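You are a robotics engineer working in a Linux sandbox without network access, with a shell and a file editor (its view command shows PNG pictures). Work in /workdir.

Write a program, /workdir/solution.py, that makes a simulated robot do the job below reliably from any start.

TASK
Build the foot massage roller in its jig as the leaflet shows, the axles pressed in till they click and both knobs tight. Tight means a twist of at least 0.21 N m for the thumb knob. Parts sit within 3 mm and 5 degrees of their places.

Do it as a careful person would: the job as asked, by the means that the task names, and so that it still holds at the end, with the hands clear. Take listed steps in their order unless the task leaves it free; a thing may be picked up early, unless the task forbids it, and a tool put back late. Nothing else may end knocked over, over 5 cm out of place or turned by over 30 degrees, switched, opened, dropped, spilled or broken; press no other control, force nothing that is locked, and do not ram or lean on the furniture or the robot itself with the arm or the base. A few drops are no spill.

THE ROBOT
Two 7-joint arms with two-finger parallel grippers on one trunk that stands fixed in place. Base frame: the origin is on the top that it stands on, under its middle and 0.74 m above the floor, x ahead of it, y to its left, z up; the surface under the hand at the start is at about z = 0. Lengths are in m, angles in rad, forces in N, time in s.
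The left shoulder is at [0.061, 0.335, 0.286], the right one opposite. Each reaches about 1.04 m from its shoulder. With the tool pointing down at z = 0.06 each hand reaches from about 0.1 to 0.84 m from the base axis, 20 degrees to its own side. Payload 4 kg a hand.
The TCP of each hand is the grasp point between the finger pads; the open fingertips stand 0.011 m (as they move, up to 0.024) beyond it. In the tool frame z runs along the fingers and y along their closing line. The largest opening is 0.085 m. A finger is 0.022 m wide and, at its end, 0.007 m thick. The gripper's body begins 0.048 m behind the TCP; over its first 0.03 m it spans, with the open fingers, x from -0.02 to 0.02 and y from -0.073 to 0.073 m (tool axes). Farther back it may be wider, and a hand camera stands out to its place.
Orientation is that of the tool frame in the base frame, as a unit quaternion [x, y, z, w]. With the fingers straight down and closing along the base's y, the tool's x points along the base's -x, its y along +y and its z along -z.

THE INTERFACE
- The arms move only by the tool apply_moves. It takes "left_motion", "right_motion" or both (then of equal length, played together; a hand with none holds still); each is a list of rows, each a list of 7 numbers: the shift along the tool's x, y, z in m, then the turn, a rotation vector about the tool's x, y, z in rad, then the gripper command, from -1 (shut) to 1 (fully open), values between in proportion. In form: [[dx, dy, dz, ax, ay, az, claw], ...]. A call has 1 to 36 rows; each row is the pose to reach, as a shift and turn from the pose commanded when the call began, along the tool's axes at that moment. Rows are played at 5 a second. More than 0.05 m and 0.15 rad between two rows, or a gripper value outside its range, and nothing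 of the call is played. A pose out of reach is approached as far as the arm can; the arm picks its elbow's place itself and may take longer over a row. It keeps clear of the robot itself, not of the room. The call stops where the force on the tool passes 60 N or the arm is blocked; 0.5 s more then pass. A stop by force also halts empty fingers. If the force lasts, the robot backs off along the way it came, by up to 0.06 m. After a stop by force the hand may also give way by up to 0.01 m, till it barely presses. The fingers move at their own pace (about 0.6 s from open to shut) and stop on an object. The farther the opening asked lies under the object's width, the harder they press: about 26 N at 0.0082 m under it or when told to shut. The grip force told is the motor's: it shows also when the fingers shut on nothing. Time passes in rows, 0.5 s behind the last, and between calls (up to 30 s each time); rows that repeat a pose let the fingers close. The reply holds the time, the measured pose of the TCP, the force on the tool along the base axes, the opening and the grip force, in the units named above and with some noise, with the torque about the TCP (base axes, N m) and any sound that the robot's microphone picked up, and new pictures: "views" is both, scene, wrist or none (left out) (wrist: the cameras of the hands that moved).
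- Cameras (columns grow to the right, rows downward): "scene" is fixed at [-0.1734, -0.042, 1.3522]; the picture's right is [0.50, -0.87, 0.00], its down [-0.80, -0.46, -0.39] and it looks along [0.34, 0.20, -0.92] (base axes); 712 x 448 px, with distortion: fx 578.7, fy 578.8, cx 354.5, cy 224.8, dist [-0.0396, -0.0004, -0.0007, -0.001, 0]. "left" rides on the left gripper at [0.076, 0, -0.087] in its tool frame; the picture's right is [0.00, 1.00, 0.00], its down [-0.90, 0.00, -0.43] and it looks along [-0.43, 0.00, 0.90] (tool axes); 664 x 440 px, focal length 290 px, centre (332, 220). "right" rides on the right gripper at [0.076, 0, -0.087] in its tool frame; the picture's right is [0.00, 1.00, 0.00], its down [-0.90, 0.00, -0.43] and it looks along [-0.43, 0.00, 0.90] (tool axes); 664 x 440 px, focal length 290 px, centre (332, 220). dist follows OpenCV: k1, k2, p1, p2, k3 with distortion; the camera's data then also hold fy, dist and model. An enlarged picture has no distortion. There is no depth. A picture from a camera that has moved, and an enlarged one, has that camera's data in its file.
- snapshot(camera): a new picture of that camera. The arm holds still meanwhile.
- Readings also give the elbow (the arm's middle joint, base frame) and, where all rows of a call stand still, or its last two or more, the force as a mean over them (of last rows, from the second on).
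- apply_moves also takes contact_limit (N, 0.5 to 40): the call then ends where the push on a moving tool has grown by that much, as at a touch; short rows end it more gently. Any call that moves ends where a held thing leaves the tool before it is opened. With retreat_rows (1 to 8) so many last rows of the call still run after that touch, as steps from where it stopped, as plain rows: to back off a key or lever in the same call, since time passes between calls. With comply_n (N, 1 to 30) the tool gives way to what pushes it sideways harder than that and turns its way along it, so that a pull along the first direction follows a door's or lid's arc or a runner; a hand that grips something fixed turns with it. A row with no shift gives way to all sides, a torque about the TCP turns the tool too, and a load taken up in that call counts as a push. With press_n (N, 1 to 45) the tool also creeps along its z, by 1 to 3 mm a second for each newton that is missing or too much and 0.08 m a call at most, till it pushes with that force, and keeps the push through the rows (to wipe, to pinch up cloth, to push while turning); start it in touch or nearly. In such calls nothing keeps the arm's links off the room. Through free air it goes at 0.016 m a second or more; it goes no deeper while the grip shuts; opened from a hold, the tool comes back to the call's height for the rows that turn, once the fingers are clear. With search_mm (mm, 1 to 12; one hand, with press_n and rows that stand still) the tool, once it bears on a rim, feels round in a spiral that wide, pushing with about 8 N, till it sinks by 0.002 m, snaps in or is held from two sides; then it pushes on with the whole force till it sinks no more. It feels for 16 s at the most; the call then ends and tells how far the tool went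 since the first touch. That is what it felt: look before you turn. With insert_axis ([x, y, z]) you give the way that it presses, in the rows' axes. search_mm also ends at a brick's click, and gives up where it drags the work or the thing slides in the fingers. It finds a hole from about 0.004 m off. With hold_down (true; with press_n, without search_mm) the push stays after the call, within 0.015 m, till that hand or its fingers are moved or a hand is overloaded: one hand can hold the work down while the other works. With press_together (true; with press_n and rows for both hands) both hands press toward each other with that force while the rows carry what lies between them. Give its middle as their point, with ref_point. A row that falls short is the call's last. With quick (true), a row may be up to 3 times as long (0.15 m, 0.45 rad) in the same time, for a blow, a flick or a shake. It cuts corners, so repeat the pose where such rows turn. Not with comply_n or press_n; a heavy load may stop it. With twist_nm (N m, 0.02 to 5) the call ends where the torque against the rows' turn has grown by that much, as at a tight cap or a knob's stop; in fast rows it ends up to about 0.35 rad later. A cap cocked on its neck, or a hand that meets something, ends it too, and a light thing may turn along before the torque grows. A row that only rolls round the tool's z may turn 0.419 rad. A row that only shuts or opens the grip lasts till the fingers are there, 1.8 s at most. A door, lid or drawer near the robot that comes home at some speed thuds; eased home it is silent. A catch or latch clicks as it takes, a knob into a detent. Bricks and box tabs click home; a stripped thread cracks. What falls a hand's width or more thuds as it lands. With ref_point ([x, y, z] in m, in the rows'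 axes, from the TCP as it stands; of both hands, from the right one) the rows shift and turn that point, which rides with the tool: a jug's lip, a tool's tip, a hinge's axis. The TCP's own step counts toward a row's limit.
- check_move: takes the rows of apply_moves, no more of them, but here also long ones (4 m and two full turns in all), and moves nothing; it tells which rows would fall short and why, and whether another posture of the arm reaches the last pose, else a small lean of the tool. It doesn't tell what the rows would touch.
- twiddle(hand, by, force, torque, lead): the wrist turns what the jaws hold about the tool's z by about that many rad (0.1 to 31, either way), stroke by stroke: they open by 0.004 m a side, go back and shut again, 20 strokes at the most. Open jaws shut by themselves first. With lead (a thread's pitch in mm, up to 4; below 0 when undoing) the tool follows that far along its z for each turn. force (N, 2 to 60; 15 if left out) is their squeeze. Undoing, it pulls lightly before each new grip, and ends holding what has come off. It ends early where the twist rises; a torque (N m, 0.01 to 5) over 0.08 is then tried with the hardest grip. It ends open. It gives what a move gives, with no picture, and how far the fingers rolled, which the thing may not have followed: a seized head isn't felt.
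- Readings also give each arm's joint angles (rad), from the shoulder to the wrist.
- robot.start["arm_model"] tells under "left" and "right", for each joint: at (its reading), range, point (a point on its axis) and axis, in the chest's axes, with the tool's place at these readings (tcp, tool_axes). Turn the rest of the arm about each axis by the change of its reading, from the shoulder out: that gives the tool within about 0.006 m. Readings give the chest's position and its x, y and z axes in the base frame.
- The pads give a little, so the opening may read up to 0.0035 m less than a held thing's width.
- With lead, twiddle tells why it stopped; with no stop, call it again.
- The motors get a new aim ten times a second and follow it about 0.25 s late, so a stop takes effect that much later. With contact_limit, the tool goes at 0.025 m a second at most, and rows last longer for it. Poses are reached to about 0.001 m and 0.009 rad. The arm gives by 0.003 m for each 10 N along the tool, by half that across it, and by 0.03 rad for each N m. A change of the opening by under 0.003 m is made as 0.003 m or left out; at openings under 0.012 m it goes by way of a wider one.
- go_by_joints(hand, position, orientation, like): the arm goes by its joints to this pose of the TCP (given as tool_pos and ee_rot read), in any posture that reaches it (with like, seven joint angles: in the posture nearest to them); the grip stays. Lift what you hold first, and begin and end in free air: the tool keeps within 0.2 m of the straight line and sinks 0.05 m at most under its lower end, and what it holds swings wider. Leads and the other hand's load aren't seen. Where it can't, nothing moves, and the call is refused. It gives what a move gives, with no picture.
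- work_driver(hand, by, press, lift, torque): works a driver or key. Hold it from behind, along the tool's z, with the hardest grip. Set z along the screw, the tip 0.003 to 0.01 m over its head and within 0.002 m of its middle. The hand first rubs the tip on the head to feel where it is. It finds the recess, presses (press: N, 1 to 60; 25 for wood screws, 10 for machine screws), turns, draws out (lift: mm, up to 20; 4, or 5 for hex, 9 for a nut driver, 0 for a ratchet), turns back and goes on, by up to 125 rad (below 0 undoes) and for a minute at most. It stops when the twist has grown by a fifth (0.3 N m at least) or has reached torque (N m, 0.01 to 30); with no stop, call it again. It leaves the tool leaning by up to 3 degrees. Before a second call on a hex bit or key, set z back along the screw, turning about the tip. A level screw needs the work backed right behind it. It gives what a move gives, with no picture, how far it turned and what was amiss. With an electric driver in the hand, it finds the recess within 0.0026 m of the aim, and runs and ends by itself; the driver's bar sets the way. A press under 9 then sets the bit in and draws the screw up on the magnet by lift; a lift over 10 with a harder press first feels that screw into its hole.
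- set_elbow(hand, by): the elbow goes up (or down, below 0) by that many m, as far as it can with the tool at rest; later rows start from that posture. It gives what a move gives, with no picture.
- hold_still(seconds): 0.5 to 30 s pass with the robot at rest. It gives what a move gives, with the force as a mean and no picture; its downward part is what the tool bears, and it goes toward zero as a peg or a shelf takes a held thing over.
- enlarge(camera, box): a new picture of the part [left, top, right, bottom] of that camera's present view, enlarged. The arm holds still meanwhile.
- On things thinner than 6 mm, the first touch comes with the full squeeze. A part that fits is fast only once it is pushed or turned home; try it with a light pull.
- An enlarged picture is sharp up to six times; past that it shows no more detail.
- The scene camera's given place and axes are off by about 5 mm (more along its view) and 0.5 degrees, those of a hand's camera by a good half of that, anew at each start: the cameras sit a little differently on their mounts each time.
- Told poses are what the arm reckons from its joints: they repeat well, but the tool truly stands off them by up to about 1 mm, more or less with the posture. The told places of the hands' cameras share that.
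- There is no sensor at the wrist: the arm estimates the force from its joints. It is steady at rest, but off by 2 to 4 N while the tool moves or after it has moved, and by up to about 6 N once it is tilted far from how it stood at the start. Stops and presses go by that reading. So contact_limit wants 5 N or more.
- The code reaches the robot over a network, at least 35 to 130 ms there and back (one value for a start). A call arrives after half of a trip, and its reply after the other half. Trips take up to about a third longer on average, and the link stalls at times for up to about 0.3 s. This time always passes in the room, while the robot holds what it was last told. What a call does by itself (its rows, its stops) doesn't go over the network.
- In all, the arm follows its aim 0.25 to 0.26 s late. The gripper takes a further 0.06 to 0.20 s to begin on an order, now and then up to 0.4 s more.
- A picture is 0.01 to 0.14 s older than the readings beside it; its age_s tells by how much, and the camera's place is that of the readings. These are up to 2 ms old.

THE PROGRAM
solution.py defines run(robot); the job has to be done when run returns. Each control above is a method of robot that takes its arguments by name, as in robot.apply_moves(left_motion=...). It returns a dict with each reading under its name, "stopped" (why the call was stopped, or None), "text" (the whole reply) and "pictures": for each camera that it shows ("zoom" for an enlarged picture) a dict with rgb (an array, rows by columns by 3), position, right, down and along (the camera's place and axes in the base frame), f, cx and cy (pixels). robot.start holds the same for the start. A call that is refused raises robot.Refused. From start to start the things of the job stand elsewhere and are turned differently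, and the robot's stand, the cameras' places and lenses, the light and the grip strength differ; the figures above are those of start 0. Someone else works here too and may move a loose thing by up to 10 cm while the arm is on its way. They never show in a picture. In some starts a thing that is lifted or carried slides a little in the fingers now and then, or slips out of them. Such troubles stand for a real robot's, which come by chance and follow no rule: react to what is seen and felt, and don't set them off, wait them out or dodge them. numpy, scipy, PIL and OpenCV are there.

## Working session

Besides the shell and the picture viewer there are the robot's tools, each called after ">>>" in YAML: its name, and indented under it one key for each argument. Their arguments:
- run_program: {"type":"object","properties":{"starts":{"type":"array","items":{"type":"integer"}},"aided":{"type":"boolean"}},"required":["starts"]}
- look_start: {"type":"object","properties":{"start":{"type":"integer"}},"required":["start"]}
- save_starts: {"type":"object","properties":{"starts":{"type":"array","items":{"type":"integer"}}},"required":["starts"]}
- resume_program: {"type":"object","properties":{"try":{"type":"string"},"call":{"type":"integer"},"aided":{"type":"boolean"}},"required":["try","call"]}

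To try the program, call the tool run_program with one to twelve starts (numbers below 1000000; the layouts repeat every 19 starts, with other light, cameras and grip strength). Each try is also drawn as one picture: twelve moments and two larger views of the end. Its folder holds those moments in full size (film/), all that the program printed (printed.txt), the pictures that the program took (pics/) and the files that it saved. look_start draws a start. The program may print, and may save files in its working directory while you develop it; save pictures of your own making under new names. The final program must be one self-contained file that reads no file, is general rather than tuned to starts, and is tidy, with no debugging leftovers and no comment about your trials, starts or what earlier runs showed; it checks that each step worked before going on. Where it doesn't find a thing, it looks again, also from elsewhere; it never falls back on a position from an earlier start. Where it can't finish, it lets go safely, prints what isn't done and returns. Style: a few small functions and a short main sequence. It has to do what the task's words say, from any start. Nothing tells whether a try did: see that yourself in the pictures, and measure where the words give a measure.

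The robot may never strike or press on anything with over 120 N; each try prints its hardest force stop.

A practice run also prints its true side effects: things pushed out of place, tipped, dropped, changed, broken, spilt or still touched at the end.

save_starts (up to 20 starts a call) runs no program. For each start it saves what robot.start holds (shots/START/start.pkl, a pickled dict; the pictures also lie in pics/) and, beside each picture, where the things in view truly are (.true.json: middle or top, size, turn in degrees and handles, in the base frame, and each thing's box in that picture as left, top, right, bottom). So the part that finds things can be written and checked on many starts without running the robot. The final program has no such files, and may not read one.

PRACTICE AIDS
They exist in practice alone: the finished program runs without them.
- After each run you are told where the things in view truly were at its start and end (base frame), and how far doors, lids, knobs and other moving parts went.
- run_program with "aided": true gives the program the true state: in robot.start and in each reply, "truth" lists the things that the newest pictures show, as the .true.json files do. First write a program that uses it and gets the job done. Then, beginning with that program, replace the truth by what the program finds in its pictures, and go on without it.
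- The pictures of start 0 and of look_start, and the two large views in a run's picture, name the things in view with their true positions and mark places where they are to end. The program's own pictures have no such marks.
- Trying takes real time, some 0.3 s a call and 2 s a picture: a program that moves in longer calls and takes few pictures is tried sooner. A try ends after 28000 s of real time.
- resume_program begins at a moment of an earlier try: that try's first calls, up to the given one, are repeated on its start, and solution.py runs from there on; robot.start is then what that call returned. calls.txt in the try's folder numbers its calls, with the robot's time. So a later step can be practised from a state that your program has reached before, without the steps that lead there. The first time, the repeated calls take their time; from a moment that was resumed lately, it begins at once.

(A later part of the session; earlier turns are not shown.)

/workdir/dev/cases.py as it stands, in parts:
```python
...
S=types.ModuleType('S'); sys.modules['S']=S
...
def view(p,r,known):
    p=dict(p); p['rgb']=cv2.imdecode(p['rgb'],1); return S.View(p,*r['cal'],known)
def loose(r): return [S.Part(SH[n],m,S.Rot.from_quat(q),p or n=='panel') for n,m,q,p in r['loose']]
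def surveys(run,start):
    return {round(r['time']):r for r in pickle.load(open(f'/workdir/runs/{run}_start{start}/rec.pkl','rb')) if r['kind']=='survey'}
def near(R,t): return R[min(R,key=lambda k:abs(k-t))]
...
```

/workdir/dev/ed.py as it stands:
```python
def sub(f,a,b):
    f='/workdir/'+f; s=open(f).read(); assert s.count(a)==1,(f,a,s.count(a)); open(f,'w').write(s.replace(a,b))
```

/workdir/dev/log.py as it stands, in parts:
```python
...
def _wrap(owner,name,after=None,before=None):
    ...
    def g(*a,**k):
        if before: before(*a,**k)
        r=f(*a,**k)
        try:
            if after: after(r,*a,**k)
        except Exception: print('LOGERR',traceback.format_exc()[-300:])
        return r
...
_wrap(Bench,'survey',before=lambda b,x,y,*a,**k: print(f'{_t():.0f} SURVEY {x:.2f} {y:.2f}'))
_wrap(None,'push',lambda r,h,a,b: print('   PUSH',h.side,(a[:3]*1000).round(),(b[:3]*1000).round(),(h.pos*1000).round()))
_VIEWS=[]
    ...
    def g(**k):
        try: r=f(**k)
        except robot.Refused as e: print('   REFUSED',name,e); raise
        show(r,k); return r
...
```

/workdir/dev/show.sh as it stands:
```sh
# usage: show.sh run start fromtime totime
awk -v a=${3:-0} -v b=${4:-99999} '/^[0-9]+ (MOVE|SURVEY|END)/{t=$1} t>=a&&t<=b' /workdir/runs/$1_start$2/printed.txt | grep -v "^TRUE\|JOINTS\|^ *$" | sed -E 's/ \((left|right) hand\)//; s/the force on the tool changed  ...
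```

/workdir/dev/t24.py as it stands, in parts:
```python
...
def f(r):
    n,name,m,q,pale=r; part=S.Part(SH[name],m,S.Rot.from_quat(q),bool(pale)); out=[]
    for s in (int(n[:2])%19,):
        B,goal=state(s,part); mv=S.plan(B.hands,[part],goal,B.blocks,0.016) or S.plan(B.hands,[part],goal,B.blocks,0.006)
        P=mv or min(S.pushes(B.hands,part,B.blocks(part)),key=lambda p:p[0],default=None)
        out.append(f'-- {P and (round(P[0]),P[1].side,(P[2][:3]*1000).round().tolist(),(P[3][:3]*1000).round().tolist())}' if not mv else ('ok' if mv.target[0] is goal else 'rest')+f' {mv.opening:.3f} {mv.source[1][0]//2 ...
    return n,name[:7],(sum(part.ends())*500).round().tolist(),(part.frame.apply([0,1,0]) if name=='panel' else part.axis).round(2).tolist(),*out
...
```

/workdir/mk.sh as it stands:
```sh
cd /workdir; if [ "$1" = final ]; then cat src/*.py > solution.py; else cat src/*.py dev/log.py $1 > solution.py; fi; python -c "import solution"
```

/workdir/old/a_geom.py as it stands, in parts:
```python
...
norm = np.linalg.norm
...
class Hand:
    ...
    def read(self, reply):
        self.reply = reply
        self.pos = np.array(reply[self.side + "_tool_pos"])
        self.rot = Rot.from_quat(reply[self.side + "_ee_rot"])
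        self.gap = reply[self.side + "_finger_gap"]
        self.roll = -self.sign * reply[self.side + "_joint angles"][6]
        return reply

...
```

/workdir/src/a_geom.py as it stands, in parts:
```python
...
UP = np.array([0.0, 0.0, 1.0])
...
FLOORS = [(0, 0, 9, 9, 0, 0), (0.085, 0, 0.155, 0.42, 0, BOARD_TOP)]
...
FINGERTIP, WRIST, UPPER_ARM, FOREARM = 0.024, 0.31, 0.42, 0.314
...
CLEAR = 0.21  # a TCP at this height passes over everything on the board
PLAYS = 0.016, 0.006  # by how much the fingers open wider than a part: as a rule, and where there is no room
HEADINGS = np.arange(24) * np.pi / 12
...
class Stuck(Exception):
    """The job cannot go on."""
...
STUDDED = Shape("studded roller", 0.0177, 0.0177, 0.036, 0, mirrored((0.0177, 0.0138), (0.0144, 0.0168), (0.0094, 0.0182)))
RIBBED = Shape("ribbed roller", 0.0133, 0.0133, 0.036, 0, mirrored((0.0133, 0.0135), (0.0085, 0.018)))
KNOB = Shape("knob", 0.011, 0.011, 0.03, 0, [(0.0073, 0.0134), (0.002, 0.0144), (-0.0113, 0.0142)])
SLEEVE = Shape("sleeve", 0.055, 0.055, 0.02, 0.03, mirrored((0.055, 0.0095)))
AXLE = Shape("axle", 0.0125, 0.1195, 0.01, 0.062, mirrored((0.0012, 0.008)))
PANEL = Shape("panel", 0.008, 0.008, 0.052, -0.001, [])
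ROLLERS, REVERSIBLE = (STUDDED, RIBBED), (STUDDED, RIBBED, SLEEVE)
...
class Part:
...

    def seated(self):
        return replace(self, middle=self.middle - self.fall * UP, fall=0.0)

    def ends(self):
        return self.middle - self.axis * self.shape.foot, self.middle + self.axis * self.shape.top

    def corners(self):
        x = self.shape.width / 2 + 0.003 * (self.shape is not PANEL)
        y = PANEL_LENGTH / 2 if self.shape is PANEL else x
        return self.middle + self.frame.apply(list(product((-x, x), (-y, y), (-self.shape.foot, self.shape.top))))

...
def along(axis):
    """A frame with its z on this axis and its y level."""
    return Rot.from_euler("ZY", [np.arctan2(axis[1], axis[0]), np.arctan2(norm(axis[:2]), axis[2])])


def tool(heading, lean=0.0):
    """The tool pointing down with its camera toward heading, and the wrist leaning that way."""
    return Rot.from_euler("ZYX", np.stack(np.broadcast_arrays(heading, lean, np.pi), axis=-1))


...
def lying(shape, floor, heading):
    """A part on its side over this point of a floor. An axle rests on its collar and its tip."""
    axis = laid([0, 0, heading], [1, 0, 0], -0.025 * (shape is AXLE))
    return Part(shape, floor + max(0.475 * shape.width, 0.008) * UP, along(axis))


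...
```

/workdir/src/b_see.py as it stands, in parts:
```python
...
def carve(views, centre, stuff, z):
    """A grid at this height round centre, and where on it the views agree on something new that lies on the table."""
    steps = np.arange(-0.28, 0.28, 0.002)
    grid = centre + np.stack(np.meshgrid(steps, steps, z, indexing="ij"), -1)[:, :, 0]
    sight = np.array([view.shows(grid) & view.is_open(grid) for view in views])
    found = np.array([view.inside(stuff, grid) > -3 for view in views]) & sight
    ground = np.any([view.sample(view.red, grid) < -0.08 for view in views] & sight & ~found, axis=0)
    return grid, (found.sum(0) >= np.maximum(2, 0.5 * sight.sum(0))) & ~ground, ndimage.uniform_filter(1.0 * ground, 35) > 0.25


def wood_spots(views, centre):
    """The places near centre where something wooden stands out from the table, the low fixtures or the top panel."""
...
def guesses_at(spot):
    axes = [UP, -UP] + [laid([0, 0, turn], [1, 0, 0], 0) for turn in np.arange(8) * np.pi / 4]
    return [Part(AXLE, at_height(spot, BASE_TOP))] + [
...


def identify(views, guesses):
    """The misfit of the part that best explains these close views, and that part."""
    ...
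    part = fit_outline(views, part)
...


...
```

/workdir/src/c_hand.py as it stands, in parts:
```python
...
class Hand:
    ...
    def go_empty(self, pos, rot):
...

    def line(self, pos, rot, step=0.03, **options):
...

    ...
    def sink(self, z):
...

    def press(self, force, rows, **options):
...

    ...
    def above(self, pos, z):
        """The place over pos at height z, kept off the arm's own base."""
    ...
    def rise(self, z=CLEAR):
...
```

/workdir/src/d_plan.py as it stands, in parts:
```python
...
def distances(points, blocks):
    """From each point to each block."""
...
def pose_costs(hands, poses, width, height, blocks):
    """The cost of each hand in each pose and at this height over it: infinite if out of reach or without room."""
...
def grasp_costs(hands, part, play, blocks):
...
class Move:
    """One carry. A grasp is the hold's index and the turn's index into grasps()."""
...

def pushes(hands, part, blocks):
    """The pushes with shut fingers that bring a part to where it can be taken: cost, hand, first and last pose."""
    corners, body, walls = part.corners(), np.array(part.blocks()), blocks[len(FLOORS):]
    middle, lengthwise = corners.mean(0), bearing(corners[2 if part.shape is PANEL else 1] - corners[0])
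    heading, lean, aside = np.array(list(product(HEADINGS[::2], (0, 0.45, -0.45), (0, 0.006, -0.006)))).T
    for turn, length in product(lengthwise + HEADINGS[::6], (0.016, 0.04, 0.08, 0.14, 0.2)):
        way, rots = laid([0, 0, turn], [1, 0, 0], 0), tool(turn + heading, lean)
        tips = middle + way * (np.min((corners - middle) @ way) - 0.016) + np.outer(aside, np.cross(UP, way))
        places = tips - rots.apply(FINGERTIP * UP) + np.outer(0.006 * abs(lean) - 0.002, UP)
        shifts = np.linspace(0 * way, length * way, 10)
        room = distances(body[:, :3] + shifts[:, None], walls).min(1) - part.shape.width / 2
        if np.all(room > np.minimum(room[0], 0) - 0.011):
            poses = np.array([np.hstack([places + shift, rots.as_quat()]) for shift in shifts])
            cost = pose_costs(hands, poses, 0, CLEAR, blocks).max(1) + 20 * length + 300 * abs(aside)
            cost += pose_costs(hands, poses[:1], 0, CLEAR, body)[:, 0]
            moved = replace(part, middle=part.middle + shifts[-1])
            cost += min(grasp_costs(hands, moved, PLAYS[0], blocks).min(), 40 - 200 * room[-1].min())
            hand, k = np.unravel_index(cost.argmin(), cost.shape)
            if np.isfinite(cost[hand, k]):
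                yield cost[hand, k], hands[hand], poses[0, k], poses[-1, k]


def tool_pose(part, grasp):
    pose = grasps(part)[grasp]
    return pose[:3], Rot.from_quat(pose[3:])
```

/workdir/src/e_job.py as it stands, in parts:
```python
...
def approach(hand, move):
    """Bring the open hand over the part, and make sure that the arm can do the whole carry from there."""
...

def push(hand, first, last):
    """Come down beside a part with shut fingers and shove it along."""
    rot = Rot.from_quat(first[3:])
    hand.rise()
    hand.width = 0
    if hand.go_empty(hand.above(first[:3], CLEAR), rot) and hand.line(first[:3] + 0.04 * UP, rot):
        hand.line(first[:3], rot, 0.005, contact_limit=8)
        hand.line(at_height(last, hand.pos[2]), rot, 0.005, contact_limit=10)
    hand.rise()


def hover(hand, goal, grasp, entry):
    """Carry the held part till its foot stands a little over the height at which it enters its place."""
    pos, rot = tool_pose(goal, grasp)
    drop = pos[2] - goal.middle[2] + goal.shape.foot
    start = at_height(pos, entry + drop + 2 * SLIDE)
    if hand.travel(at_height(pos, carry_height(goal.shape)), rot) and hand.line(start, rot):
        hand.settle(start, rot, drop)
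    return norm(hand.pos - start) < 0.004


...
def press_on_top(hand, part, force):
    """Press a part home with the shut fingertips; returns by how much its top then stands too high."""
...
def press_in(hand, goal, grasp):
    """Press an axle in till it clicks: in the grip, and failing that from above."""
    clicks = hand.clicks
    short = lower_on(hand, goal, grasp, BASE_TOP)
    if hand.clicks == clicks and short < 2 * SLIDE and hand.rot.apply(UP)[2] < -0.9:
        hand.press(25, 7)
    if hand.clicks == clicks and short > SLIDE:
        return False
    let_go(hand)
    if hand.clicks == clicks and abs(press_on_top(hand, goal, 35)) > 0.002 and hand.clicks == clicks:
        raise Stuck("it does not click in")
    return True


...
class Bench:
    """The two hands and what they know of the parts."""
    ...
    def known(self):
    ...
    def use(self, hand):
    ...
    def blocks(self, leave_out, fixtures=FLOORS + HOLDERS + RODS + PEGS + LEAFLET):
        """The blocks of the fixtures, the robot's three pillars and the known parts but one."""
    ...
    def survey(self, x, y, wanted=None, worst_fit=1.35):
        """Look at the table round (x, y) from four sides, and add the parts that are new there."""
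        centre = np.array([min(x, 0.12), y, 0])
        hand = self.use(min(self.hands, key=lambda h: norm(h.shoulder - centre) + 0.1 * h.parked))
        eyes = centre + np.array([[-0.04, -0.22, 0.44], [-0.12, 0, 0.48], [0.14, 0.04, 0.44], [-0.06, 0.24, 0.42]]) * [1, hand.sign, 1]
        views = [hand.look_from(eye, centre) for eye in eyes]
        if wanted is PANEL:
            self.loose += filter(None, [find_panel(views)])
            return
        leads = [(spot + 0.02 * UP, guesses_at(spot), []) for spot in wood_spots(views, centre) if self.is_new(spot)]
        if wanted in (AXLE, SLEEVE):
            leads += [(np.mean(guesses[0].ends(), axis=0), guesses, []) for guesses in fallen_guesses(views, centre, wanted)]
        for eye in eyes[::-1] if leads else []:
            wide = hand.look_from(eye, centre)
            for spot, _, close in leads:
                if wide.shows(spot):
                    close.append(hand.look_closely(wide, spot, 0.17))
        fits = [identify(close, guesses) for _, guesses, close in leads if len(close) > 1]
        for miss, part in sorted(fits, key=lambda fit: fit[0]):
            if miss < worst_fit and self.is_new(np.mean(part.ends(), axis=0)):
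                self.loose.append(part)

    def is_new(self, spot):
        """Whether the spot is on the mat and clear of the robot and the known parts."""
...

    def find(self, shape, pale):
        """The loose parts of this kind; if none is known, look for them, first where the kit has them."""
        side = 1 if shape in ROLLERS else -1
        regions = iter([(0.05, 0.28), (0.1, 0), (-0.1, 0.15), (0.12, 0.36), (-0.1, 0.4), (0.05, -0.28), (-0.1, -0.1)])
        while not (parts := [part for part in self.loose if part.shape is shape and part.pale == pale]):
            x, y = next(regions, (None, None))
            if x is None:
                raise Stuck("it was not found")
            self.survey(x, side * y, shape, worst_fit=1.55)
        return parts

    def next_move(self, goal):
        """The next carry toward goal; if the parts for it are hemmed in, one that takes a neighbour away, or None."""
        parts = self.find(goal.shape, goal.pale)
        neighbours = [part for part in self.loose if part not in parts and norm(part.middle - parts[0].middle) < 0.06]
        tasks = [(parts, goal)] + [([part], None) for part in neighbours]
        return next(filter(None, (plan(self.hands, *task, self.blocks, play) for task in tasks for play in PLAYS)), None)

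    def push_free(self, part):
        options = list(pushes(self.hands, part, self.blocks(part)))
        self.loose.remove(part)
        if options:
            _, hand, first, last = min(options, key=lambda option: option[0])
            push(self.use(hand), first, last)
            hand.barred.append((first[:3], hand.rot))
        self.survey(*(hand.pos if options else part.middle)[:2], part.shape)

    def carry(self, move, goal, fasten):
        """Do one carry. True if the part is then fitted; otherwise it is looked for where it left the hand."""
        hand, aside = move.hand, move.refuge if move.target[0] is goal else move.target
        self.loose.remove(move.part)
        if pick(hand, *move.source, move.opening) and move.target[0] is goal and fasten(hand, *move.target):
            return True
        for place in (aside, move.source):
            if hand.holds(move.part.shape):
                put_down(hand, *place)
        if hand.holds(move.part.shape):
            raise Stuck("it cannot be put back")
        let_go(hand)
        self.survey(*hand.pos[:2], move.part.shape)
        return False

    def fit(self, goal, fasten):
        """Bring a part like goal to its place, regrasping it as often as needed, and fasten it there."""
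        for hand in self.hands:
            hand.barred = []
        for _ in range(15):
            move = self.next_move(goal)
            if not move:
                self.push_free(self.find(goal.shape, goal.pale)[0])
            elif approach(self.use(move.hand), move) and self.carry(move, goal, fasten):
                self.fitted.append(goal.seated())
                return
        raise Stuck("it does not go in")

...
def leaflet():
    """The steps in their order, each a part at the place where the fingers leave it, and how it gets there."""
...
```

```bash
cd /workdir; for s in 99 100 102; do wc -c runs/028_start$s/printed.txt; tail -c 300 runs/028_start$s/printed.txt; done; cd dev; python - <<'E'
from ed import sub
s=open('/workdir/src/d_plan.py').read(); a=s[s.index('def pushes('):s.index('def tool_pose(')]
sub('src/d_plan.py',a,'''def drags(hands, part, blocks):
    """Ways to draw a part along under the shut fingertips to where it has more room: cost, hand, first pose, shift."""
    tops, walls = np.array(part.blocks())[:, [0, 1, 5]], blocks[len(FLOORS):]
    rots = tool(*np.array(list(product(HEADINGS[::2], (0, 0.3, -0.3)))).T)
    on_top = np.vstack([np.hstack([top - rots.apply(FINGERTIP * UP), rots.as_quat()]) for top in tops])
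    off_middle = np.repeat(norm(tops - tops.mean(0), axis=1), len(rots))
    for shift in tool(HEADINGS[::2]).apply([0.03, 0, 0]):
        poses = np.array([on_top + np.r_[share * shift, 0, 0, 0, 0] for share in (-0.2, 0.8)])
        moved = replace(part, middle=part.middle + 0.6 * shift)
        cost = pose_costs(hands, poses, 0, CLEAR, blocks).max(1) + 100 * off_middle
        cost += min(grasp_costs(hands, moved, PLAYS[0], blocks).min(), 30)
        cost -= 500 * distances(tops * [1, 1, 0] + 0.6 * shift, walls).min(1).clip(-1, 0.05).mean()
        hand, k = np.unravel_index(cost.argmin(), cost.shape)
        if np.isfinite(cost[hand, k]):
            yield cost[hand, k], hands[hand], poses[0, k], shift


''')
s=open('/workdir/src/e_job.py').read(); a=s[s.index('def push('):s.index('def hover(')]
sub('src/e_job.py',a,'''def drag(hand, pose, shift):
    """Set the shut fingertips on a part and draw it along."""
    pos, rot = pose[:3], Rot.from_quat(pose[3:])
    hand.rise()
    hand.width = 0
    if hand.go_empty(hand.above(pos, CLEAR), rot) and hand.line(pos + 0.02 * UP, rot):
        hand.sink(pos[2] - 0.03)
        hand.press(6, 3)
        hand.line(hand.pos + shift, hand.rot, 0.003, press_n=6, insert_axis=rot.inv().apply(-UP).tolist())
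    hand.barred.append((pos, rot))
    hand.rise()


''')
a=s[s.index('    def push_free('):s.index('    def carry(')]
sub('src/e_job.py',a,'''    def drag_free(self, part):
        options = list(drags(self.hands, part, self.blocks(part)))
        self.loose.remove(part)
        if options:
            _, hand, pose, shift = min(options, key=lambda option: option[0])
            drag(self.use(hand), pose, shift)
        self.survey(*part.middle[:2], part.shape)

''')
sub('src/e_job.py','self.push_free(','self.drag_free(')
sub('src/e_job.py','''            self.survey(x, side * y, shape, worst_fit=1.55)
        return parts
''','''            self.survey(x, side * y, shape, worst_fit=1.55)
        return [part for part in parts if part.is_on_jig()] or parts
''')
sub('src/e_job.py','''"""The loose parts of this kind; if none is known, look for them, first where the kit has them."""''',
'''"""The loose parts of this kind, or just those that are in the way. If none is known, look for them."""''')
sub('src/a_geom.py','''    def corners(self):''','''    def is_on_jig(self):
        return np.all(abs(np.linspace(*self.ends(), 9)) < [0.045, 0.125, 1], axis=1).any()

    def corners(self):''')
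sub('src/e_job.py','''    if hand.clicks == clicks and abs(press_on_top(hand, goal, 35)) > 0.002 and hand.clicks == clicks:
        raise Stuck("it does not click in")
    return True
''','''    proud = press_on_top(hand, goal, 35) if hand.clicks == clicks else 0
    if hand.clicks == clicks and proud > 0.002:
        raise Stuck("it does not click in")
    return hand.clicks > clicks or proud > -0.002
''')
sub('dev/log.py',"_wrap(None,'push',lambda r,h,a,b: print('   PUSH',","_wrap(None,'drag',lambda r,h,a,b: print('   DRAG',")
sub('dev/t24.py','S.pushes','S.drags')
E
python t24.py | grep -e "--" | cut -c1-200; grep -n " 103[01]\.[0-9] s" ../runs/028_start211/calls.txt | head -3;  grep -n " 34[234]\.[0-9] s" ../runs/028_start101/calls.txt | head -5
```

```text
1385 runs/028_start99/printed.txt
] 4 ribbed roller [ 94.1 288.   27.3] ax [0. 0. 1.] 0.21
   seen [0.114 0.354] 4 studded roller [114.2 353.   31.7] ax [0. 0. 1.] 0.58
   seen [0.174 0.302] 4 pale studded roller [175.  302.   31.7] ax [0. 0. 1.] 0.45
   seen [0.176 0.392] 4 pale ribbed roller [176.1 390.8  27.3] ax [0. 0. 1.] 0.47
1539 runs/028_start100/printed.txt
] 4 ribbed roller [ 63.6 228.2  27.3] ax [0. 0. 1.] 0.37
   seen [0.088 0.378] 4 pale studded roller [ 87.6 377.1  31.7] ax [0. 0. 1.] 0.49
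   seen [0.156 0.254] 4 studded roller [155.6 254.1  31.7] ax [0. 0. 1.] 0.63
   seen [0.168 0.406] 4 pale ribbed roller [167.6 405.1  27.3] ax [0. 0. 1.] 0.67
1351 runs/028_start102/printed.txt
ale ribbed roller [ 50.2 175.8  27.3] ax [0. 0. 1.] 0.25
   seen [0.05  0.244] 4 pale studded roller [ 50.  243.7  31.7] ax [0. 0. 1.] 0.47
   seen [0.082 0.386] 4 pale ribbed roller [ 82.  385.4  27.3] ax [0. 0. 1.] 0.35
   seen [0.138 0.384] 4 studded roller [137.  381.6  31.7] ax [0. 0. 1.] 0.72
75.x axle [46.0, 3.0, 21.0] [-0.03, 1.0, -0.02] -- (-4, 'right', [48.0, 3.0, 50.0], [30.0, 0.0, 0.0])
80.0 axle [54.0, -32.0, 21.0] [0.02, 1.0, -0.02] -- (-9, 'left', [54.0, -36.0, 50.0], [30.0, 0.0, 0.0])
76.x axle [104.0, -3.0, 21.0] [0.0, -1.0, -0.02] -- (24, 'right', [107.0, 2.0, 51.0], [-15.0, -26.0, 0.0])
81.x knob [55.0, 0.0, 28.0] [0.0, 1.0, 0.0] -- (15, 'left', [56.0, 0.0, 66.0], [30.0, 0.0, 0.0])
61.x panel [210.0, 100.0, 22.0] [0.0, 1.0, 0.0] -- (10, 'left', [210.0, 94.0, 54.0], [0.0, 30.0, 0.0])
60.x panel [91.0, -10.0, 29.0] [0.0, 1.0, 0.0] -- (12, 'left', [92.0, -5.0, 68.0], [-15.0, -26.0, 0.0])
92.6 panel [77.0, 1.0, 37.0] [0.06, 1.0, 0.01] -- (13, 'left', [77.0, -5.0, 70.0], [0.0, 30.0, 0.0])
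60.x panel [75.0, 0.0, 22.0] [0.0, 1.0, 0.0] -- (14, 'left', [81.0, -10.0, 53.0], [0.0, 30.0, 0.0])
94.5 panel [53.0, 8.0, 37.0] [-0.07, 0.99, -0.07] -- (15, 'right', [57.0, 9.0, 85.0], [30.0, 0.0, 0.0])
84.6 panel [33.0, 3.0, 51.0] [0.0, 0.99, -0.14] -- (34, 'left', [34.0, -87.0, 105.0], [30.0, 0.0, 0.0])
94.7 ribbed  [143.0, 39.0, 27.0] [0.0, 0.0, 1.0] -- None
74.x sleeve [-50.0, 0.0, 24.0] [0.0, 1.0, 0.0] -- (-4, 'right', [-50.0, 1.0, 56.0], [-30.0, 0.0, 0.0])
72.x sleeve [99.0, 20.0, 24.0] [0.0, 1.0, 0.0] -- (16, 'right', [104.0, 27.0, 58.0], [-26.0, -15.0, -0.0])
73.x sleeve [50.0, 0.0, 24.0] [0.0, 1.0, 0.0] -- (20, 'right', [51.0, -21.0, 56.0], [30.0, 0.0, 0.0])
79.x studded [101.0, 0.0, 31.0] [0.0, 1.0, 0.0] -- (13, 'left', [107.0, -3.0, 73.0], [-30.0, 0.0, 0.0])
78.x studded [58.0, 0.0, 31.0] [0.0, 1.0, 0.0] -- (6, 'left', [61.0, -2.0, 72.0], [15.0, -26.0, 0.0])
594:594 1030.2 s apply_moves
595:595 1031.4 s apply_moves
235:235 342.5 s apply_moves
236:236 343.9 s apply_moves
```

```bash
cd /workdir/dev; cat > mkresume.py <<'E'
# usage: mkresume.py RUN START TIME NSTEPS : writes x7.py, which goes on from the state known at the survey nearest TIME
from cases import *
run,start,t,n=sys.argv[1],int(sys.argv[2]),float(sys.argv[3]),int(sys.argv[4])
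R=surveys(run,start); K=sorted(R); r=near(R,t)
cal=[[np.array(x).tolist() for x in R[k]['cal']] for k in (K[1],K[0])]
L=[(a,m.tolist(),q.tolist(),bool(p)) for a,m,q,p in r['loose']]
k=[i for i,l in enumerate(L) if l[0]=='panel' and abs(l[1][0])<1e-9][0]
open('x7.py','w').write(f'''
# ======== resume
def _run(robot):
    SH={{s.name:s for s in (STUDDED,RIBBED,KNOB,SLEEVE,AXLE,PANEL)}}
    b=Bench(robot); steps=leaflet(); n={len(L)-k-1}
    for h,c in zip(b.hands,{cal}):
        h.mount,h.jig,h.gain=map(np.array,c); h.read(h.reply); h.width=h.gap
    b.loose=[Part(SH[a],np.array(m),Rot.from_quat(q),p) for a,m,q,p in {L[:k]}]
    b.loose=[p for p in b.loose if not (p.shape is KNOB and p.middle[1]>-0.1)]
    b.fitted+=[g.seated() for g,_ in steps[:n]]
    b.survey(*{r['centre'][:2].tolist()},steps[n][0].shape)
    for s in steps[n:n+{n}]: b.fit(*s)
''')
E
python mkresume.py 028 101 400 1 && cd .. && sh mk.sh dev/x7.py
```

```text
(no output)
```

>>> resume_program:
  try: "028_start101"
  call: 236
  aided: true

```text
start 101: the program ran to its end; ended at 358 s after 7 calls; force stops 0; side effects: none; picture: runs/029_start101/film.png
truly, at the start (base frame, m): side panel middle [0.417, -0.012, 0.034], turned -90.0 degrees; pale studded roller middle [0.164, 0.238, 0.018], turned 115.0 degrees; dark studded roller middle [0.494, 0.214, 0.032], turned 43.0 degrees; pale studded roller middle [0.222, 0.314, 0.032], turned -132.0 degrees; dark ribbed roller middle [0.355, 0.323, 0.027], turned 114.0 degrees; pale ribbed roller middle [0.269, 0.151, 0.027], turned 159.0 degrees; pale ribbed roller middle [0.463, 0.299, 0.027], turned 18.0 degrees; dark ribbed roller middle [0.151, 0.347, 0.013], turned -29.0 degrees; pale studded roller middle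 [0.43, 0.36, 0.032], turned -167.0 degrees; dark studded roller middle [0.16, 0.2, 0.017], turned 95.0 degrees; pale studded roller middle [0.357, 0.384, 0.032], turned 96.0 degrees; spacer sleeve middle [0.412, -0.232, 0.069], turned -90.0 degrees; spacer sleeve middle [0.412, -0.312, 0.069], turned -90.0 degrees; roller axle middle [0.327, -0.212, 0.085], turned -90.0 degrees; roller axle middle [0.327, -0.277, 0.085], turned -90.0 degrees; roller axle middle [0.327, -0.342, 0.085], turned -90.0 degrees
truly, at the end (base frame, m): side panel middle [0.417, -0.012, 0.034], turned -90.0 degrees; pale studded roller middle [0.164, 0.238, 0.018], turned 115.0 degrees; dark studded roller middle [0.494, 0.214, 0.032], turned 43.0 degrees; pale studded roller middle [0.222, 0.314, 0.032], turned -132.0 degrees; dark ribbed roller middle [0.355, 0.323, 0.027], turned 114.0 degrees; pale ribbed roller middle [0.269, 0.151, 0.027], turned 159.0 degrees; pale ribbed roller middle [0.463, 0.299, 0.027], turned 18.0 degrees; dark ribbed roller middle [0.151, 0.347, 0.013], turned -29.0 degrees; pale studded roller middle [0.43, 0.36, 0.032], turned -167.0 degrees; dark studded roller middle [0.16, 0.2, 0.017], turned 95.0 degrees; pale studded roller middle [0.357, 0.384, 0.032], turned 96.0 degrees; spacer sleeve middle [0.412, -0.232, 0.069], turned -90.0 degrees; spacer sleeve middle [0.412, -0.312, 0.069], turned -90.0 degrees; roller axle middle [0.282, 0.034, 0.085], turned -45.0 degrees; roller axle middle [0.379, -0.038, 0.021], turned -2.0 degrees; roller axle middle [0.282, -0.012, 0.085], turned -30.0 degrees
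```

```bash
cd /workdir; grep -v "^TRUE" runs/029_start101/printed.txt | cut -c1-200 | tail -12; cut -c1-700 dev/x7.py
```

```text
  File "solution.py", line 511, in play
    if self.read(self.robot.apply_moves(**self.rows(batch), **options))["stopped"] or norm(self.pos - batch[-1][0]) > 0.02:
                 ~~~~~~~~~~~~~~~~~~~~~~^^^^^^^^^^^^^^^^^^^^^^^^^^^^^^^
           ~~~~~~~~~~~~^^
Refused: 1.0023529411764702 is not a number from -1 to 1

348 END
                                                                                                                                                                                                        

# ======== resume
def _run(robot):
    SH={s.name:s for s in (STUDDED,RIBBED,KNOB,SLEEVE,AXLE,PANEL)}
    b=Bench(robot); steps=leaflet(); n=2
    for h,c in zip(b.hands,[[[0.0005393348746590262, 0.0027999279028880007, 0.0032131708554521206, -0.0019601985297716556, -0.0025780935229042685, 0.005546671557063407, -0.0009764617306025409, 0.0005139096639716521], [0.2717179120609127, -0.012019064049272494, -0.0012302076996197576], [0.9320958083832335, 1.0, 1.08]], [[0.001216985811321141, 0.0006773476877957818, -0.004940586527161638, 0.0022693458848787144, -0.000848386823243529, 0.003107740674689346, -0.001964655354686004, -0.0002397833942020187], [0.2722318494697588, -0.012077410803341888, 0.0014876923060271878], [0.9681761006289308, 1.0, 1.0393548387096776]]]):
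        h.mount,h.jig,h.gain=map(np.array,c); h.read(h.reply); h.width=h.gap
    b.loose=[Part(SH[a],np.array(m),Rot.from_quat(q),p) for a,m,q,p in [('panel', [0.1448805490378553, 2.4529792693256974e-06, 0.034], [0.0, 0.0, 0.00038731375226417236, 0.9999999249940258], True), ('ribbed roller', [-0.11974533941754444, 0.3585564751889405, 0.0133], [0.0, 0.0, 0.0, 1.0], False), ('ribbed roller', [0.08390666393833747, 0.3347146118118738, 0.027299999999999998], [0.0, 0.0, 0.0, 1.0], False), ('ribbed roller', [0.19176612738908674, 0.31080903003374893, 0.027299999999999998], [0.0, 0.0, 0.0, 1.0], True), ('ribbed roller', [-0.001967248632181061, 0.16304945826303022, 0.027299999999999998], [0.0, 0.0, 0.0, 1.0], True), ('studded roller', [0.15880149514237707, 0.3717556621946317, 
    b.loose=[p for p in b.loose if not (p.shape is KNOB and p.middle[1]>-0.1)]
    b.fitted+=[g.seated() for g,_ in steps[:n]]
    b.survey(*[0.09873009848970248, -0.09286957192114267],steps[n][0].shape)
    for s in steps[n:n+1]: b.fit(*s)
```

```bash
cd /workdir/dev; sed -i 's/h.width=h.gap/h.width=min(h.gap,0.085)/' mkresume.py; python mkresume.py 028 101 400 1 && cat >> x7.py <<'E'
    for shape,place in ((RIBBED,Part(RIBBED,np.array([0.08,0,0.0273]))),(STUDDED,Part(STUDDED,np.array([0.08,0.11,0.0317]))),(SLEEVE,lying(SLEEVE,np.array([0.2,-0.13,0.014]),1.57))):
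        best=None
        for p in [p for p in b.loose if p.shape is shape]:
            c0,c1=grasp_costs(b.hands,p,0.016,b.blocks(p)),grasp_costs(b.hands,place,0.008,b.blocks(p)); c=c0.min(-1)+c1.min(-1); h,k=np.unravel_index(c.argmin(),c.shape)
            if best is None or c[h,k]<best[0]: best=(c[h,k],Move(b.hands[h],p,shape.width+0.016,(p,(k,c0[h,k].argmin())),(place,(k,c1[h,k].argmin())),None))
        if not np.isfinite(best[0]): print('no way',shape.name); continue
        m=best[1]; approach(b.use(m.hand),m); b.carry(m,None,None)
        for _ in range(2): b.drag_free(min([p for p in b.loose if p.shape is shape],key=lambda p:norm(p.middle-place.middle)))
E
cd .. && sh mk.sh dev/x7.py
```

```text
(no output)
```

>>> resume_program:
  try: "028_start101"
  call: 236
  aided: true

```text
start 101: the program ran to its end; ended at 1197 s after 554 calls; force stops 0; side effects: none; picture: runs/030_start101/film.png
truly, at the start (base frame, m): side panel middle [0.417, -0.012, 0.034], turned -90.0 degrees; pale studded roller middle [0.164, 0.238, 0.018], turned 115.0 degrees; dark studded roller middle [0.494, 0.214, 0.032], turned 43.0 degrees; pale studded roller middle [0.222, 0.314, 0.032], turned -132.0 degrees; dark ribbed roller middle [0.355, 0.323, 0.027], turned 114.0 degrees; pale ribbed roller middle [0.269, 0.151, 0.027], turned 159.0 degrees; pale ribbed roller middle [0.463, 0.299, 0.027], turned 18.0 degrees; dark ribbed roller middle [0.151, 0.347, 0.013], turned -29.0 degrees; pale studded roller middle [0.43, 0.36, 0.032], turned -167.0 degrees; dark studded roller middle [0.16, 0.2, 0.017], turned 95.0 degrees; pale studded roller middle [0.357, 0.384, 0.032], turned 96.0 degrees; spacer sleeve middle [0.412, -0.232, 0.069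], turned -90.0 degrees; spacer sleeve middle [0.412, -0.312, 0.069], turned -90.0 degrees; roller axle middle [0.327, -0.212, 0.085], turned -90.0 degrees; roller axle middle [0.327, -0.277, 0.085], turned -90.0 degrees; roller axle middle [0.327, -0.342, 0.085], turned -90.0 degrees
truly, at the end (base frame, m): side panel middle [0.421, -0.011, 0.034], turned -88.0 degrees; pale studded roller middle [0.164, 0.238, 0.018], turned 115.0 degrees; dark studded roller middle [0.494, 0.214, 0.032], turned 43.0 degrees; pale studded roller middle [0.222, 0.314, 0.032], turned -132.0 degrees; dark ribbed roller middle [0.355, 0.323, 0.027], turned 114.0 degrees; pale ribbed roller middle [0.269, 0.151, 0.027], turned 159.0 degrees; pale ribbed roller middle [0.355, -0.01, 0.027], turned -12.0 degrees; dark ribbed roller middle [0.151, 0.347, 0.013], turned -29.0 degrees; pale studded roller middle [0.354, 0.1, 0.032], turned 148.0 degrees; dark studded roller middle [0.16, 0.2, 0.017], turned 95.0 degrees; pale studded roller middle [0.357, 0.384, 0.032], turned 96.0 degrees; spacer sleeve middle [0.412, -0.232, 0.069], turned -90.0 degrees; spacer sleeve middle [0.412, -0.312, 0.069], turned -90.0 degrees; roller axle middle [0.283, 0.034, 0.085], turned -45.0 degrees; roller axle middle [0.283, -0.058, 0.085], turned 15.0 degrees; roller axle middle [0.283, -0.012, 0.085], turned -30.0 degrees
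```

```bash
cd /workdir; W=150 sh dev/show.sh 030 101 | grep -v " no \[\|lowered\|truly" | head -90
```

```text
344 SURVEY 0.10 -0.09
 seen [0.111 -0.079] 4 knob [118. -69. 24.2] ax [-0.99 0.09 0.14] 1.15
 seen [0.105 -0.075] 4 axle [104.7 -79. 22. ] ax [0.04 1. -0.02] 0.65
373 MOVE NONE FAILED axle
 play 398.1 l [103.6 -44.2 56.7] err 36.5 0.00 cl8 F [0.1, -0.5, 2.6] gap 0.0 ["stopped in row 6: CONTACT] 
 play 399.3 l [103.7 -42.9 54.3] err 2.7 0.00 {'press_n': 6} F [0.0, -0.7, 2.6] gap 0.0 [] 
 play 402.1 l [103.8 -13.9 51.1] err 3.4 0.01 {'press_n': 6} F [0.1, -6.5, 4.2] gap 0.0 [] 
 DRAG left [103. -43. 50.] [0. 30. 0.] [104. -14. 208.]
404 SURVEY 0.10 -0.08
 seen [0.102 -0.069] 4 axle [104.8 -76.5 22. ] ax [0.05 1. -0.02] 0.61
450 MOVE NONE FAILED axle
 play 465.8 r [107. -48.8 50. ] err 28.7 0.00 cl8 F [-0.4, -0.3, 1.6] gap 0.0 ["stopped in row 8: CONTACT] 
 play 466.9 r [107.2 -48.6 49.7] err 0.4 0.00 {'press_n': 6} F [-1.4, -0.8, 7.1] gap 0.0 [] 
 play 469.7 r [107.3 -19.2 49.1] err 0.9 0.01 {'press_n': 6} F [-1.4, -3.2, 5.2] gap 0.0 [] 
 DRAG right [107. -48. 51.] [0. 30. 0.] [106. -20. 208.]
472 SURVEY 0.10 -0.08
 seen [0.111 0.045] 4 axle [104.5 -76.5 22. ] ax [0.05 1. -0.02] 0.69
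491 MOVE NONE FAILED axle
 play 518.3 l [106.4 -46.8 49.6] err 28.3 0.00 cl8 F [0.1, -0.4, 2.1] gap 0.0 ["stopped in row 8: CONTACT] 
 play 519.5 l [106.5 -47. 49.6] err 0.2 0.00 {'press_n': 6} F [-0.7, 0.5, 5.2] gap 0.0 [] 
 play 522.3 l [106.9 -20.3 48.9] err 3.4 0.01 {'press_n': 6} F [0.5, -3.1, 5.8] gap 0.0 [] 
 DRAG left [106. -48. 51.] [0. 30. 0.] [108. -20. 205.]
525 SURVEY 0.10 -0.08
 seen [0.105 -0.066] 4 axle [104.7 -76.6 22. ] ax [0.05 1. -0.02] 0.66
566 MOVE NONE FAILED axle
 play 585.1 r [106.6 -48.6 50.2] err 28.9 0.01 cl8 F [-0.8, 0.9, 3.0] gap 0.0 ["stopped in row 7: CONTACT] 
 play 586.3 r [106.7 -48.6 50. ] err 0.2 0.00 {'press_n': 6} F [-1.5, 0.4, 6.7] gap 0.0 [] 
 play 589.0 r [106.8 -18.7 49.2] err 0.8 0.00 {'press_n': 6} F [-0.7, -3.4, 3.1] gap 0.0 [] 
 DRAG right [107. -48. 51.] [0. 30. 0.] [106. -19. 209.]
591 SURVEY 0.10 -0.08
 seen [0.109 0.024] 4 axle [104.9 -76.5 22. ] ax [0.05 1. -0.02] 0.64
616 MOVE NONE FAILED axle
 play 645.5 l [99. -91.8 48.2] err 28.0 0.00 cl8 F [-2.1, -0.1, 3.4] gap 0.0 ["stopped in row 8: CONTACT] 
 play 646.7 l [99.5 -92. 47.9] err 0.6 0.01 {'press_n': 6} F [-2.9, -1.8, 5.9] gap 0.0 [] 
 play 649.3 l [84.9 -63.3 47.6] err 2.7 0.01 {'press_n': 6} F [-2.3, 0.2, 3.2] gap 0.0 [] 
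 DRAG left [100. -90. 50.] [-15. 26. 0.] [86. -64. 209.]
651 SURVEY 0.10 -0.08
 seen [0.114 0.044] 4 axle [99.8 -55.1 22. ] ax [0.13 0.99 -0.02] 0.55
695 MOVE NONE FAILED axle
 play 724.2 l [108.6 -44.3 48.5] err 27.2 0.00 cl8 F [-2.2, -0.5, 0.0] gap 0.0 ["stopped in row 9: CONTACT] 
 play 725.4 l [109.4 -44.5 48.1] err 0.9 0.00 {'press_n': 6} F [-1.4, -0.3, 6.0] gap 0.0 [] 
 play 728.1 l [79.4 -43.7 43.3] err 4.9 0.01 {'press_n': 6} F [0.5, 1.0, 4.4] gap 0.0 [] 
 DRAG left [107. -45. 51.] [-30. 0. 0.] [79. -43. 208.]
730 SURVEY 0.10 -0.06
 seen [0.07 -0.047] 4 axle [66.7 -53.1 22. ] ax [0.32 0.95 -0.02] 0.55
753 MOVE left axle [66.7 -53.1 22. ] ax [0.32 0.95 -0.02] lean -106 shift 1 head 0 -> rest [205. -147. 22.] [-0. -1. -0.] head 0
 again [-0.2 -0.8 0. ] 0.73
 play 780.9 l [205.4 -162.9 44.3] err 6.8 0.01 cl6 F [-2.1, 2.9, 1.5] gap 0.0096 ["stopped in row 16: CONTACT] 
787 SURVEY 0.20 -0.16
 seen [0.204 -0.138] 4 axle [206.7 -147.4 22. ] ax [0.01 -1. -0.02] 0.54
826 MOVE right axle [206.7 -147.4 22. ] ax [0.01 -1. -0.02] lean 58 head 180 -> GOAL [11. -46. 32.] head 330
 again [-0. -0.1 0. ] 0.59
 play 854.0 r [29.7 -56.4 110. ] err 4.3 0.01 cl8 F [2.0, -0.1, 4.1] gap 0.0096 ["stopped in row 8: CONTACT] 
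 play 865.1 r [11.3 -45.9 176.4] err 4.5 0.00 cl8 F [-0.6, 0.2, 2.1] gap 0.0 ["stopped in row 7: CONTACT] 
 play 867.2 r [12.7 -45.4 175.1] err 2.0 0.01 {'press_n': 35} F [-4.5, -4.0, 36.3] gap 0.0 ['heard: snap'] 
 play 868.2 r [10.8 -46.5 194.4] err 15.8 0.01 {} F [-1.6, 1.0, -0.6] gap 0.0 [] [0.967, 0.243, 0.11, 1.979, -0.04, 0.923, -1.367]
 proud 0.1
 again [-0.3 -0.1 0. ] 0.29
 play 893.9 l [81.1 0.2 44.9] err 7.2 0.00 cl6 F [0.0, 0.5, 2.9] gap 0.036 ["stopped in row 15: CONTACT] 
900 SURVEY 0.08 0.00
 seen [0.082 0. ] 4 pale ribbed roller [81.5 0.7 27.3] 0.3
 play 937.7 r [81.5 -5.5 64.6] err 30.0 0.00 cl8 F [-1.0, 1.7, 0.7] gap 0.0 ["stopped in row 8: CONTACT] 
 play 938.9 r [81.7 -5.4 64.6] err 0.2 0.00 {'press_n': 6} F [-1.9, 0.5, 6.5] gap 0.0 [] 
 play 941.7 r [82.5 22.9 64.6] err 1.9 0.00 {'press_n': 6} F [-1.6, -3.5, 7.4] gap 0.0 [] 
 DRAG right [81. -5. 65.] [0. 30. 0.] [81. 24. 208.]
943 SURVEY 0.08 0.00
 seen [0.081 0.027] 4 pale ribbed roller [82.3 26.8 27.3] 0.32
 play 988.8 l [81.7 32. 64.3] err 29.7 0.00 cl8 F [-0.8, 0.8, 1.1] gap 0.0 ["stopped in row 8: CONTACT] 
 play 990.0 l [81.9 32.1 64.3] err 0.2 0.00 {'press_n': 6} F [-1.7, 2.1, 7.2] gap 0.0 [] 
 play 992.7 l [83.1 3.2 64.3] err 1.6 0.00 {'press_n': 6} F [1.1, 4.8, 6.2] gap 0.0 [] 
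 DRAG left [82. 33. 65.] [-0. -30. 0.] [82. 2. 207.]
994 SURVEY 0.08 0.03
 seen [0.084 0.001] 4 pale ribbed roller [83.8 2.2 27.3] 0.3
 again [-0.3 -0.2 0. ] 0.36
 play 1041.9 l [80.4 110.2 48.3] err 6.1 0.00 cl6 F [-1.9, 0.2, 1.1] gap 0.0356 ["stopped in row 14: CONTACT] 
1048 SURVEY 0.08 0.11
 seen [0.081 0.11 ] 4 pale studded roller [81.2 110.9 31.7] 0.48
 play 1092.2 r [80.7 104.7 73.6] err 30.2 0.00 cl8 F [-1.2, 0.6, 0.2] gap 0.0 ["stopped in row 8: CONTACT] 
 play 1093.4 r [80.8 104.8 73.5] err 0.2 0.00 {'press_n': 6} F [-2.2, -1.0, 5.4] gap 0.0 [] 
 play 1096.2 r [82. 135. 73.2] err 1.3 0.00 {'press_n': 6} F [-0.3, -4.1, 7.2] gap 0.0 [] 
 DRAG right [81. 105. 73.] [0. 30. 0.] [81. 135. 206.]
1098 SURVEY 0.08 0.11
 seen [0.083 0.141] 4 pale studded roller [82.7 140.2 31.7] 0.49
 play 1154.5 l [83.6 146. 73.2] err 29.8 0.00 cl8 F [-1.7, 0.6, 2.3] gap 0.0 ["stopped in row 7: CONTACT] 
 play 1155.6 l [83.8 145.8 73.2] err 0.3 0.00 {'press_n': 6} F [-2.2, 1.0, 6.8] gap 0.0 [] 
 play 1158.4 l [84. 116.1 73.1] err 0.4 0.00 {'press_n': 6} F [-1.7, 3.5, 6.2] gap 0.0 [] 
 DRAG left [83. 146. 73.] [-0. -30. 0.] [83. 116. 209.]
1160 SURVEY 0.08 0.14
 seen [0.083 0.112] 4 pale studded roller [83.1 112.3 31.7] 0.51
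no way sleeve
```

```bash
cd /workdir/dev; python - <<'E'
from ed import sub
sub('src/d_plan.py','''    rots = tool(*np.array(list(product(HEADINGS[::2], (0, 0.3, -0.3)))).T)
    on_top = np.vstack([np.hstack([top - rots.apply(FINGERTIP * UP), rots.as_quat()]) for top in tops])
    off_middle = np.repeat(norm(tops - tops.mean(0), axis=1), len(rots))
    for shift in tool(HEADINGS[::2]).apply([0.03, 0, 0]):
        poses = np.array([on_top + np.r_[share * shift, 0, 0, 0, 0] for share in (-0.2, 0.8)])
        moved = replace(part, middle=part.middle + 0.6 * shift)
        cost = pose_costs(hands, poses, 0, CLEAR, blocks).max(1) + 100 * off_middle
''','''    tips, heading, lean, lead = map(np.array, zip(*product(tops, HEADINGS[::2], (0, 0.3, -0.3), (0.2, -0.05))))
    rots = tool(heading, lean)
    for shift in tool(HEADINGS[::2]).apply([0.03, 0, 0]):
        places = tips - rots.apply(FINGERTIP * UP) - np.outer(lead, shift)
        poses = np.array([np.hstack([place, rots.as_quat()]) for place in (places, places + shift)])
        moved = replace(part, middle=part.middle + 0.6 * shift)
        cost = pose_costs(hands, poses, 0, CLEAR, blocks).max(1) + 100 * norm(tips - tops.mean(0), axis=1) - 10 * lead
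''')
sub('src/b_see.py','''    return grid, (found.sum(0) >= np.maximum(2, 0.5 * sight.sum(0))) & ~ground, ndimage.uniform_filter(1.0 * ground, 35) > 0.25
''','''    on_table = (ndimage.uniform_filter(1.0 * ground, 35) > 0.25) | np.all(abs(grid - [0.08, 0, 0]) < [0.12, 0.15, 1], axis=-1)
    return grid, (found.sum(0) >= np.maximum(2, 0.5 * sight.sum(0))) & ~ground, on_table
''')
sub('src/b_see.py','"""A grid at this height round centre, and where on it the views agree on something new that lies on the table."""',
'"""A grid at this height round centre, where on it the views agree on something new, and where it is over the table."""')
sub('src/a_geom.py','''    def seated(self):''','''    def is_like(self, other):
        return self.shape is other.shape and self.pale == other.pale

    def seated(self):''')
sub('src/e_job.py','''            if miss < worst_fit and self.is_new(np.mean(part.ends(), axis=0)):''',
'''            lacking = sum(map(part.is_like, self.known())) < sum(part.is_like(goal) for goal, _ in leaflet())
            if miss < (worst_fit if lacking else 0.95) and self.is_new(np.mean(part.ends(), axis=0)):''')
sub('src/e_job.py','''    def find(self, shape, pale):
        """The loose parts of this kind, or''','''    def find(self, goal):
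        """The loose parts like goal, or''')
sub('src/e_job.py','side = 1 if shape in ROLLERS','side = 1 if goal.shape in ROLLERS')
sub('src/e_job.py','[part for part in self.loose if part.shape is shape and part.pale == pale]','list(filter(goal.is_like, self.loose))')
sub('src/e_job.py','side * y, shape, worst','side * y, goal.shape, worst')
sub('src/e_job.py','parts = self.find(goal.shape, goal.pale)','parts = self.find(goal)')
sub('src/e_job.py','self.find(goal.shape, goal.pale)[0]','self.find(goal)[0]')
E
cat > t36.py <<'E'
from cases import *
r=near(surveys('028',97),920); W=[view(p,r,loose(r)) for p in r['wide']]; print(r['time'],S.wood_spots(W,r['centre']))
for s in S.wood_spots(W,r['centre']): m,p=S.identify(W,S.guesses_at(s)); print(m,p.shape.name,p.middle,p.axis)
n=0
for run,s in (('028',96),('028',237),('028',1008),('028',211),('027',111),('027',215)):
    for t,r in surveys(run,s).items():
        W=[view(p,r,loose(r)) for p in r['wide']]; K=np.array([b for p in loose(r) for b in p.blocks()])
        new=[x.round(3) for x in S.wood_spots(W,r['centre']) if np.all(S.distances(x,K)>0.003) and all(np.linalg.norm((x-p)[:2])>0.01 for p,_ in r['zoom']) and abs(x[1])<0.2]
        if new: print(s,t,r['shape'],new)
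E
python t36.py
```

```text
923.6 [array([ 0.136     , -0.06169552,  0.047     ])]
0.6986164773015302 sleeve [ 0.13607808 -0.0614427   0.09730925] [0.00406237 0.0075933  0.99996292]
96 1198 panel [array([ 0.072, -0.087,  0.019]), array([ 0.072, -0.067,  0.019]), array([ 0.074, -0.017,  0.019]), array([0.076, 0.049, 0.019]), array([0.076, 0.075, 0.019])]
96 1234 panel [array([0.071, 0.047, 0.019]), array([0.071, 0.075, 0.019]), array([0.073, 0.001, 0.019]), array([0.069, 0.025, 0.047])]
96 1271 panel [array([0.071, 0.025, 0.019]), array([0.071, 0.079, 0.019])]
96 1324 panel [array([0.068, 0.044, 0.019]), array([0.07 , 0.078, 0.019]), array([ 0.072, -0.006,  0.019]), array([0.068, 0.014, 0.047])]
96 1351 panel [array([0.071, 0.046, 0.019]), array([0.071, 0.074, 0.019]), array([ 0.073, -0.012,  0.019]), array([0.073, 0.012, 0.019])]
96 1383 panel [array([0.071, 0.081, 0.019]), array([ 0.073, -0.007,  0.019]), array([0.073, 0.043, 0.019]), array([0.073, 0.019, 0.032])]
96 1431 panel [array([0.072, 0.052, 0.019]), array([ 0.074, -0.006,  0.019]), array([0.072, 0.086, 0.032]), array([0.07 , 0.022, 0.047])]
96 1464 panel [array([ 0.076, -0.006,  0.019]), array([0.076, 0.014, 0.019]), array([0.076, 0.034, 0.019]), array([0.078, 0.074, 0.019]), array([0.076, 0.054, 0.032])]
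1008 1161 panel [array([ 0.141, -0.07 ,  0.019]), array([ 0.141, -0.016,  0.019]), array([0.141, 0.028, 0.019]), array([0.143, 0.006, 0.019]), array([0.143, 0.07 , 0.019])]
```

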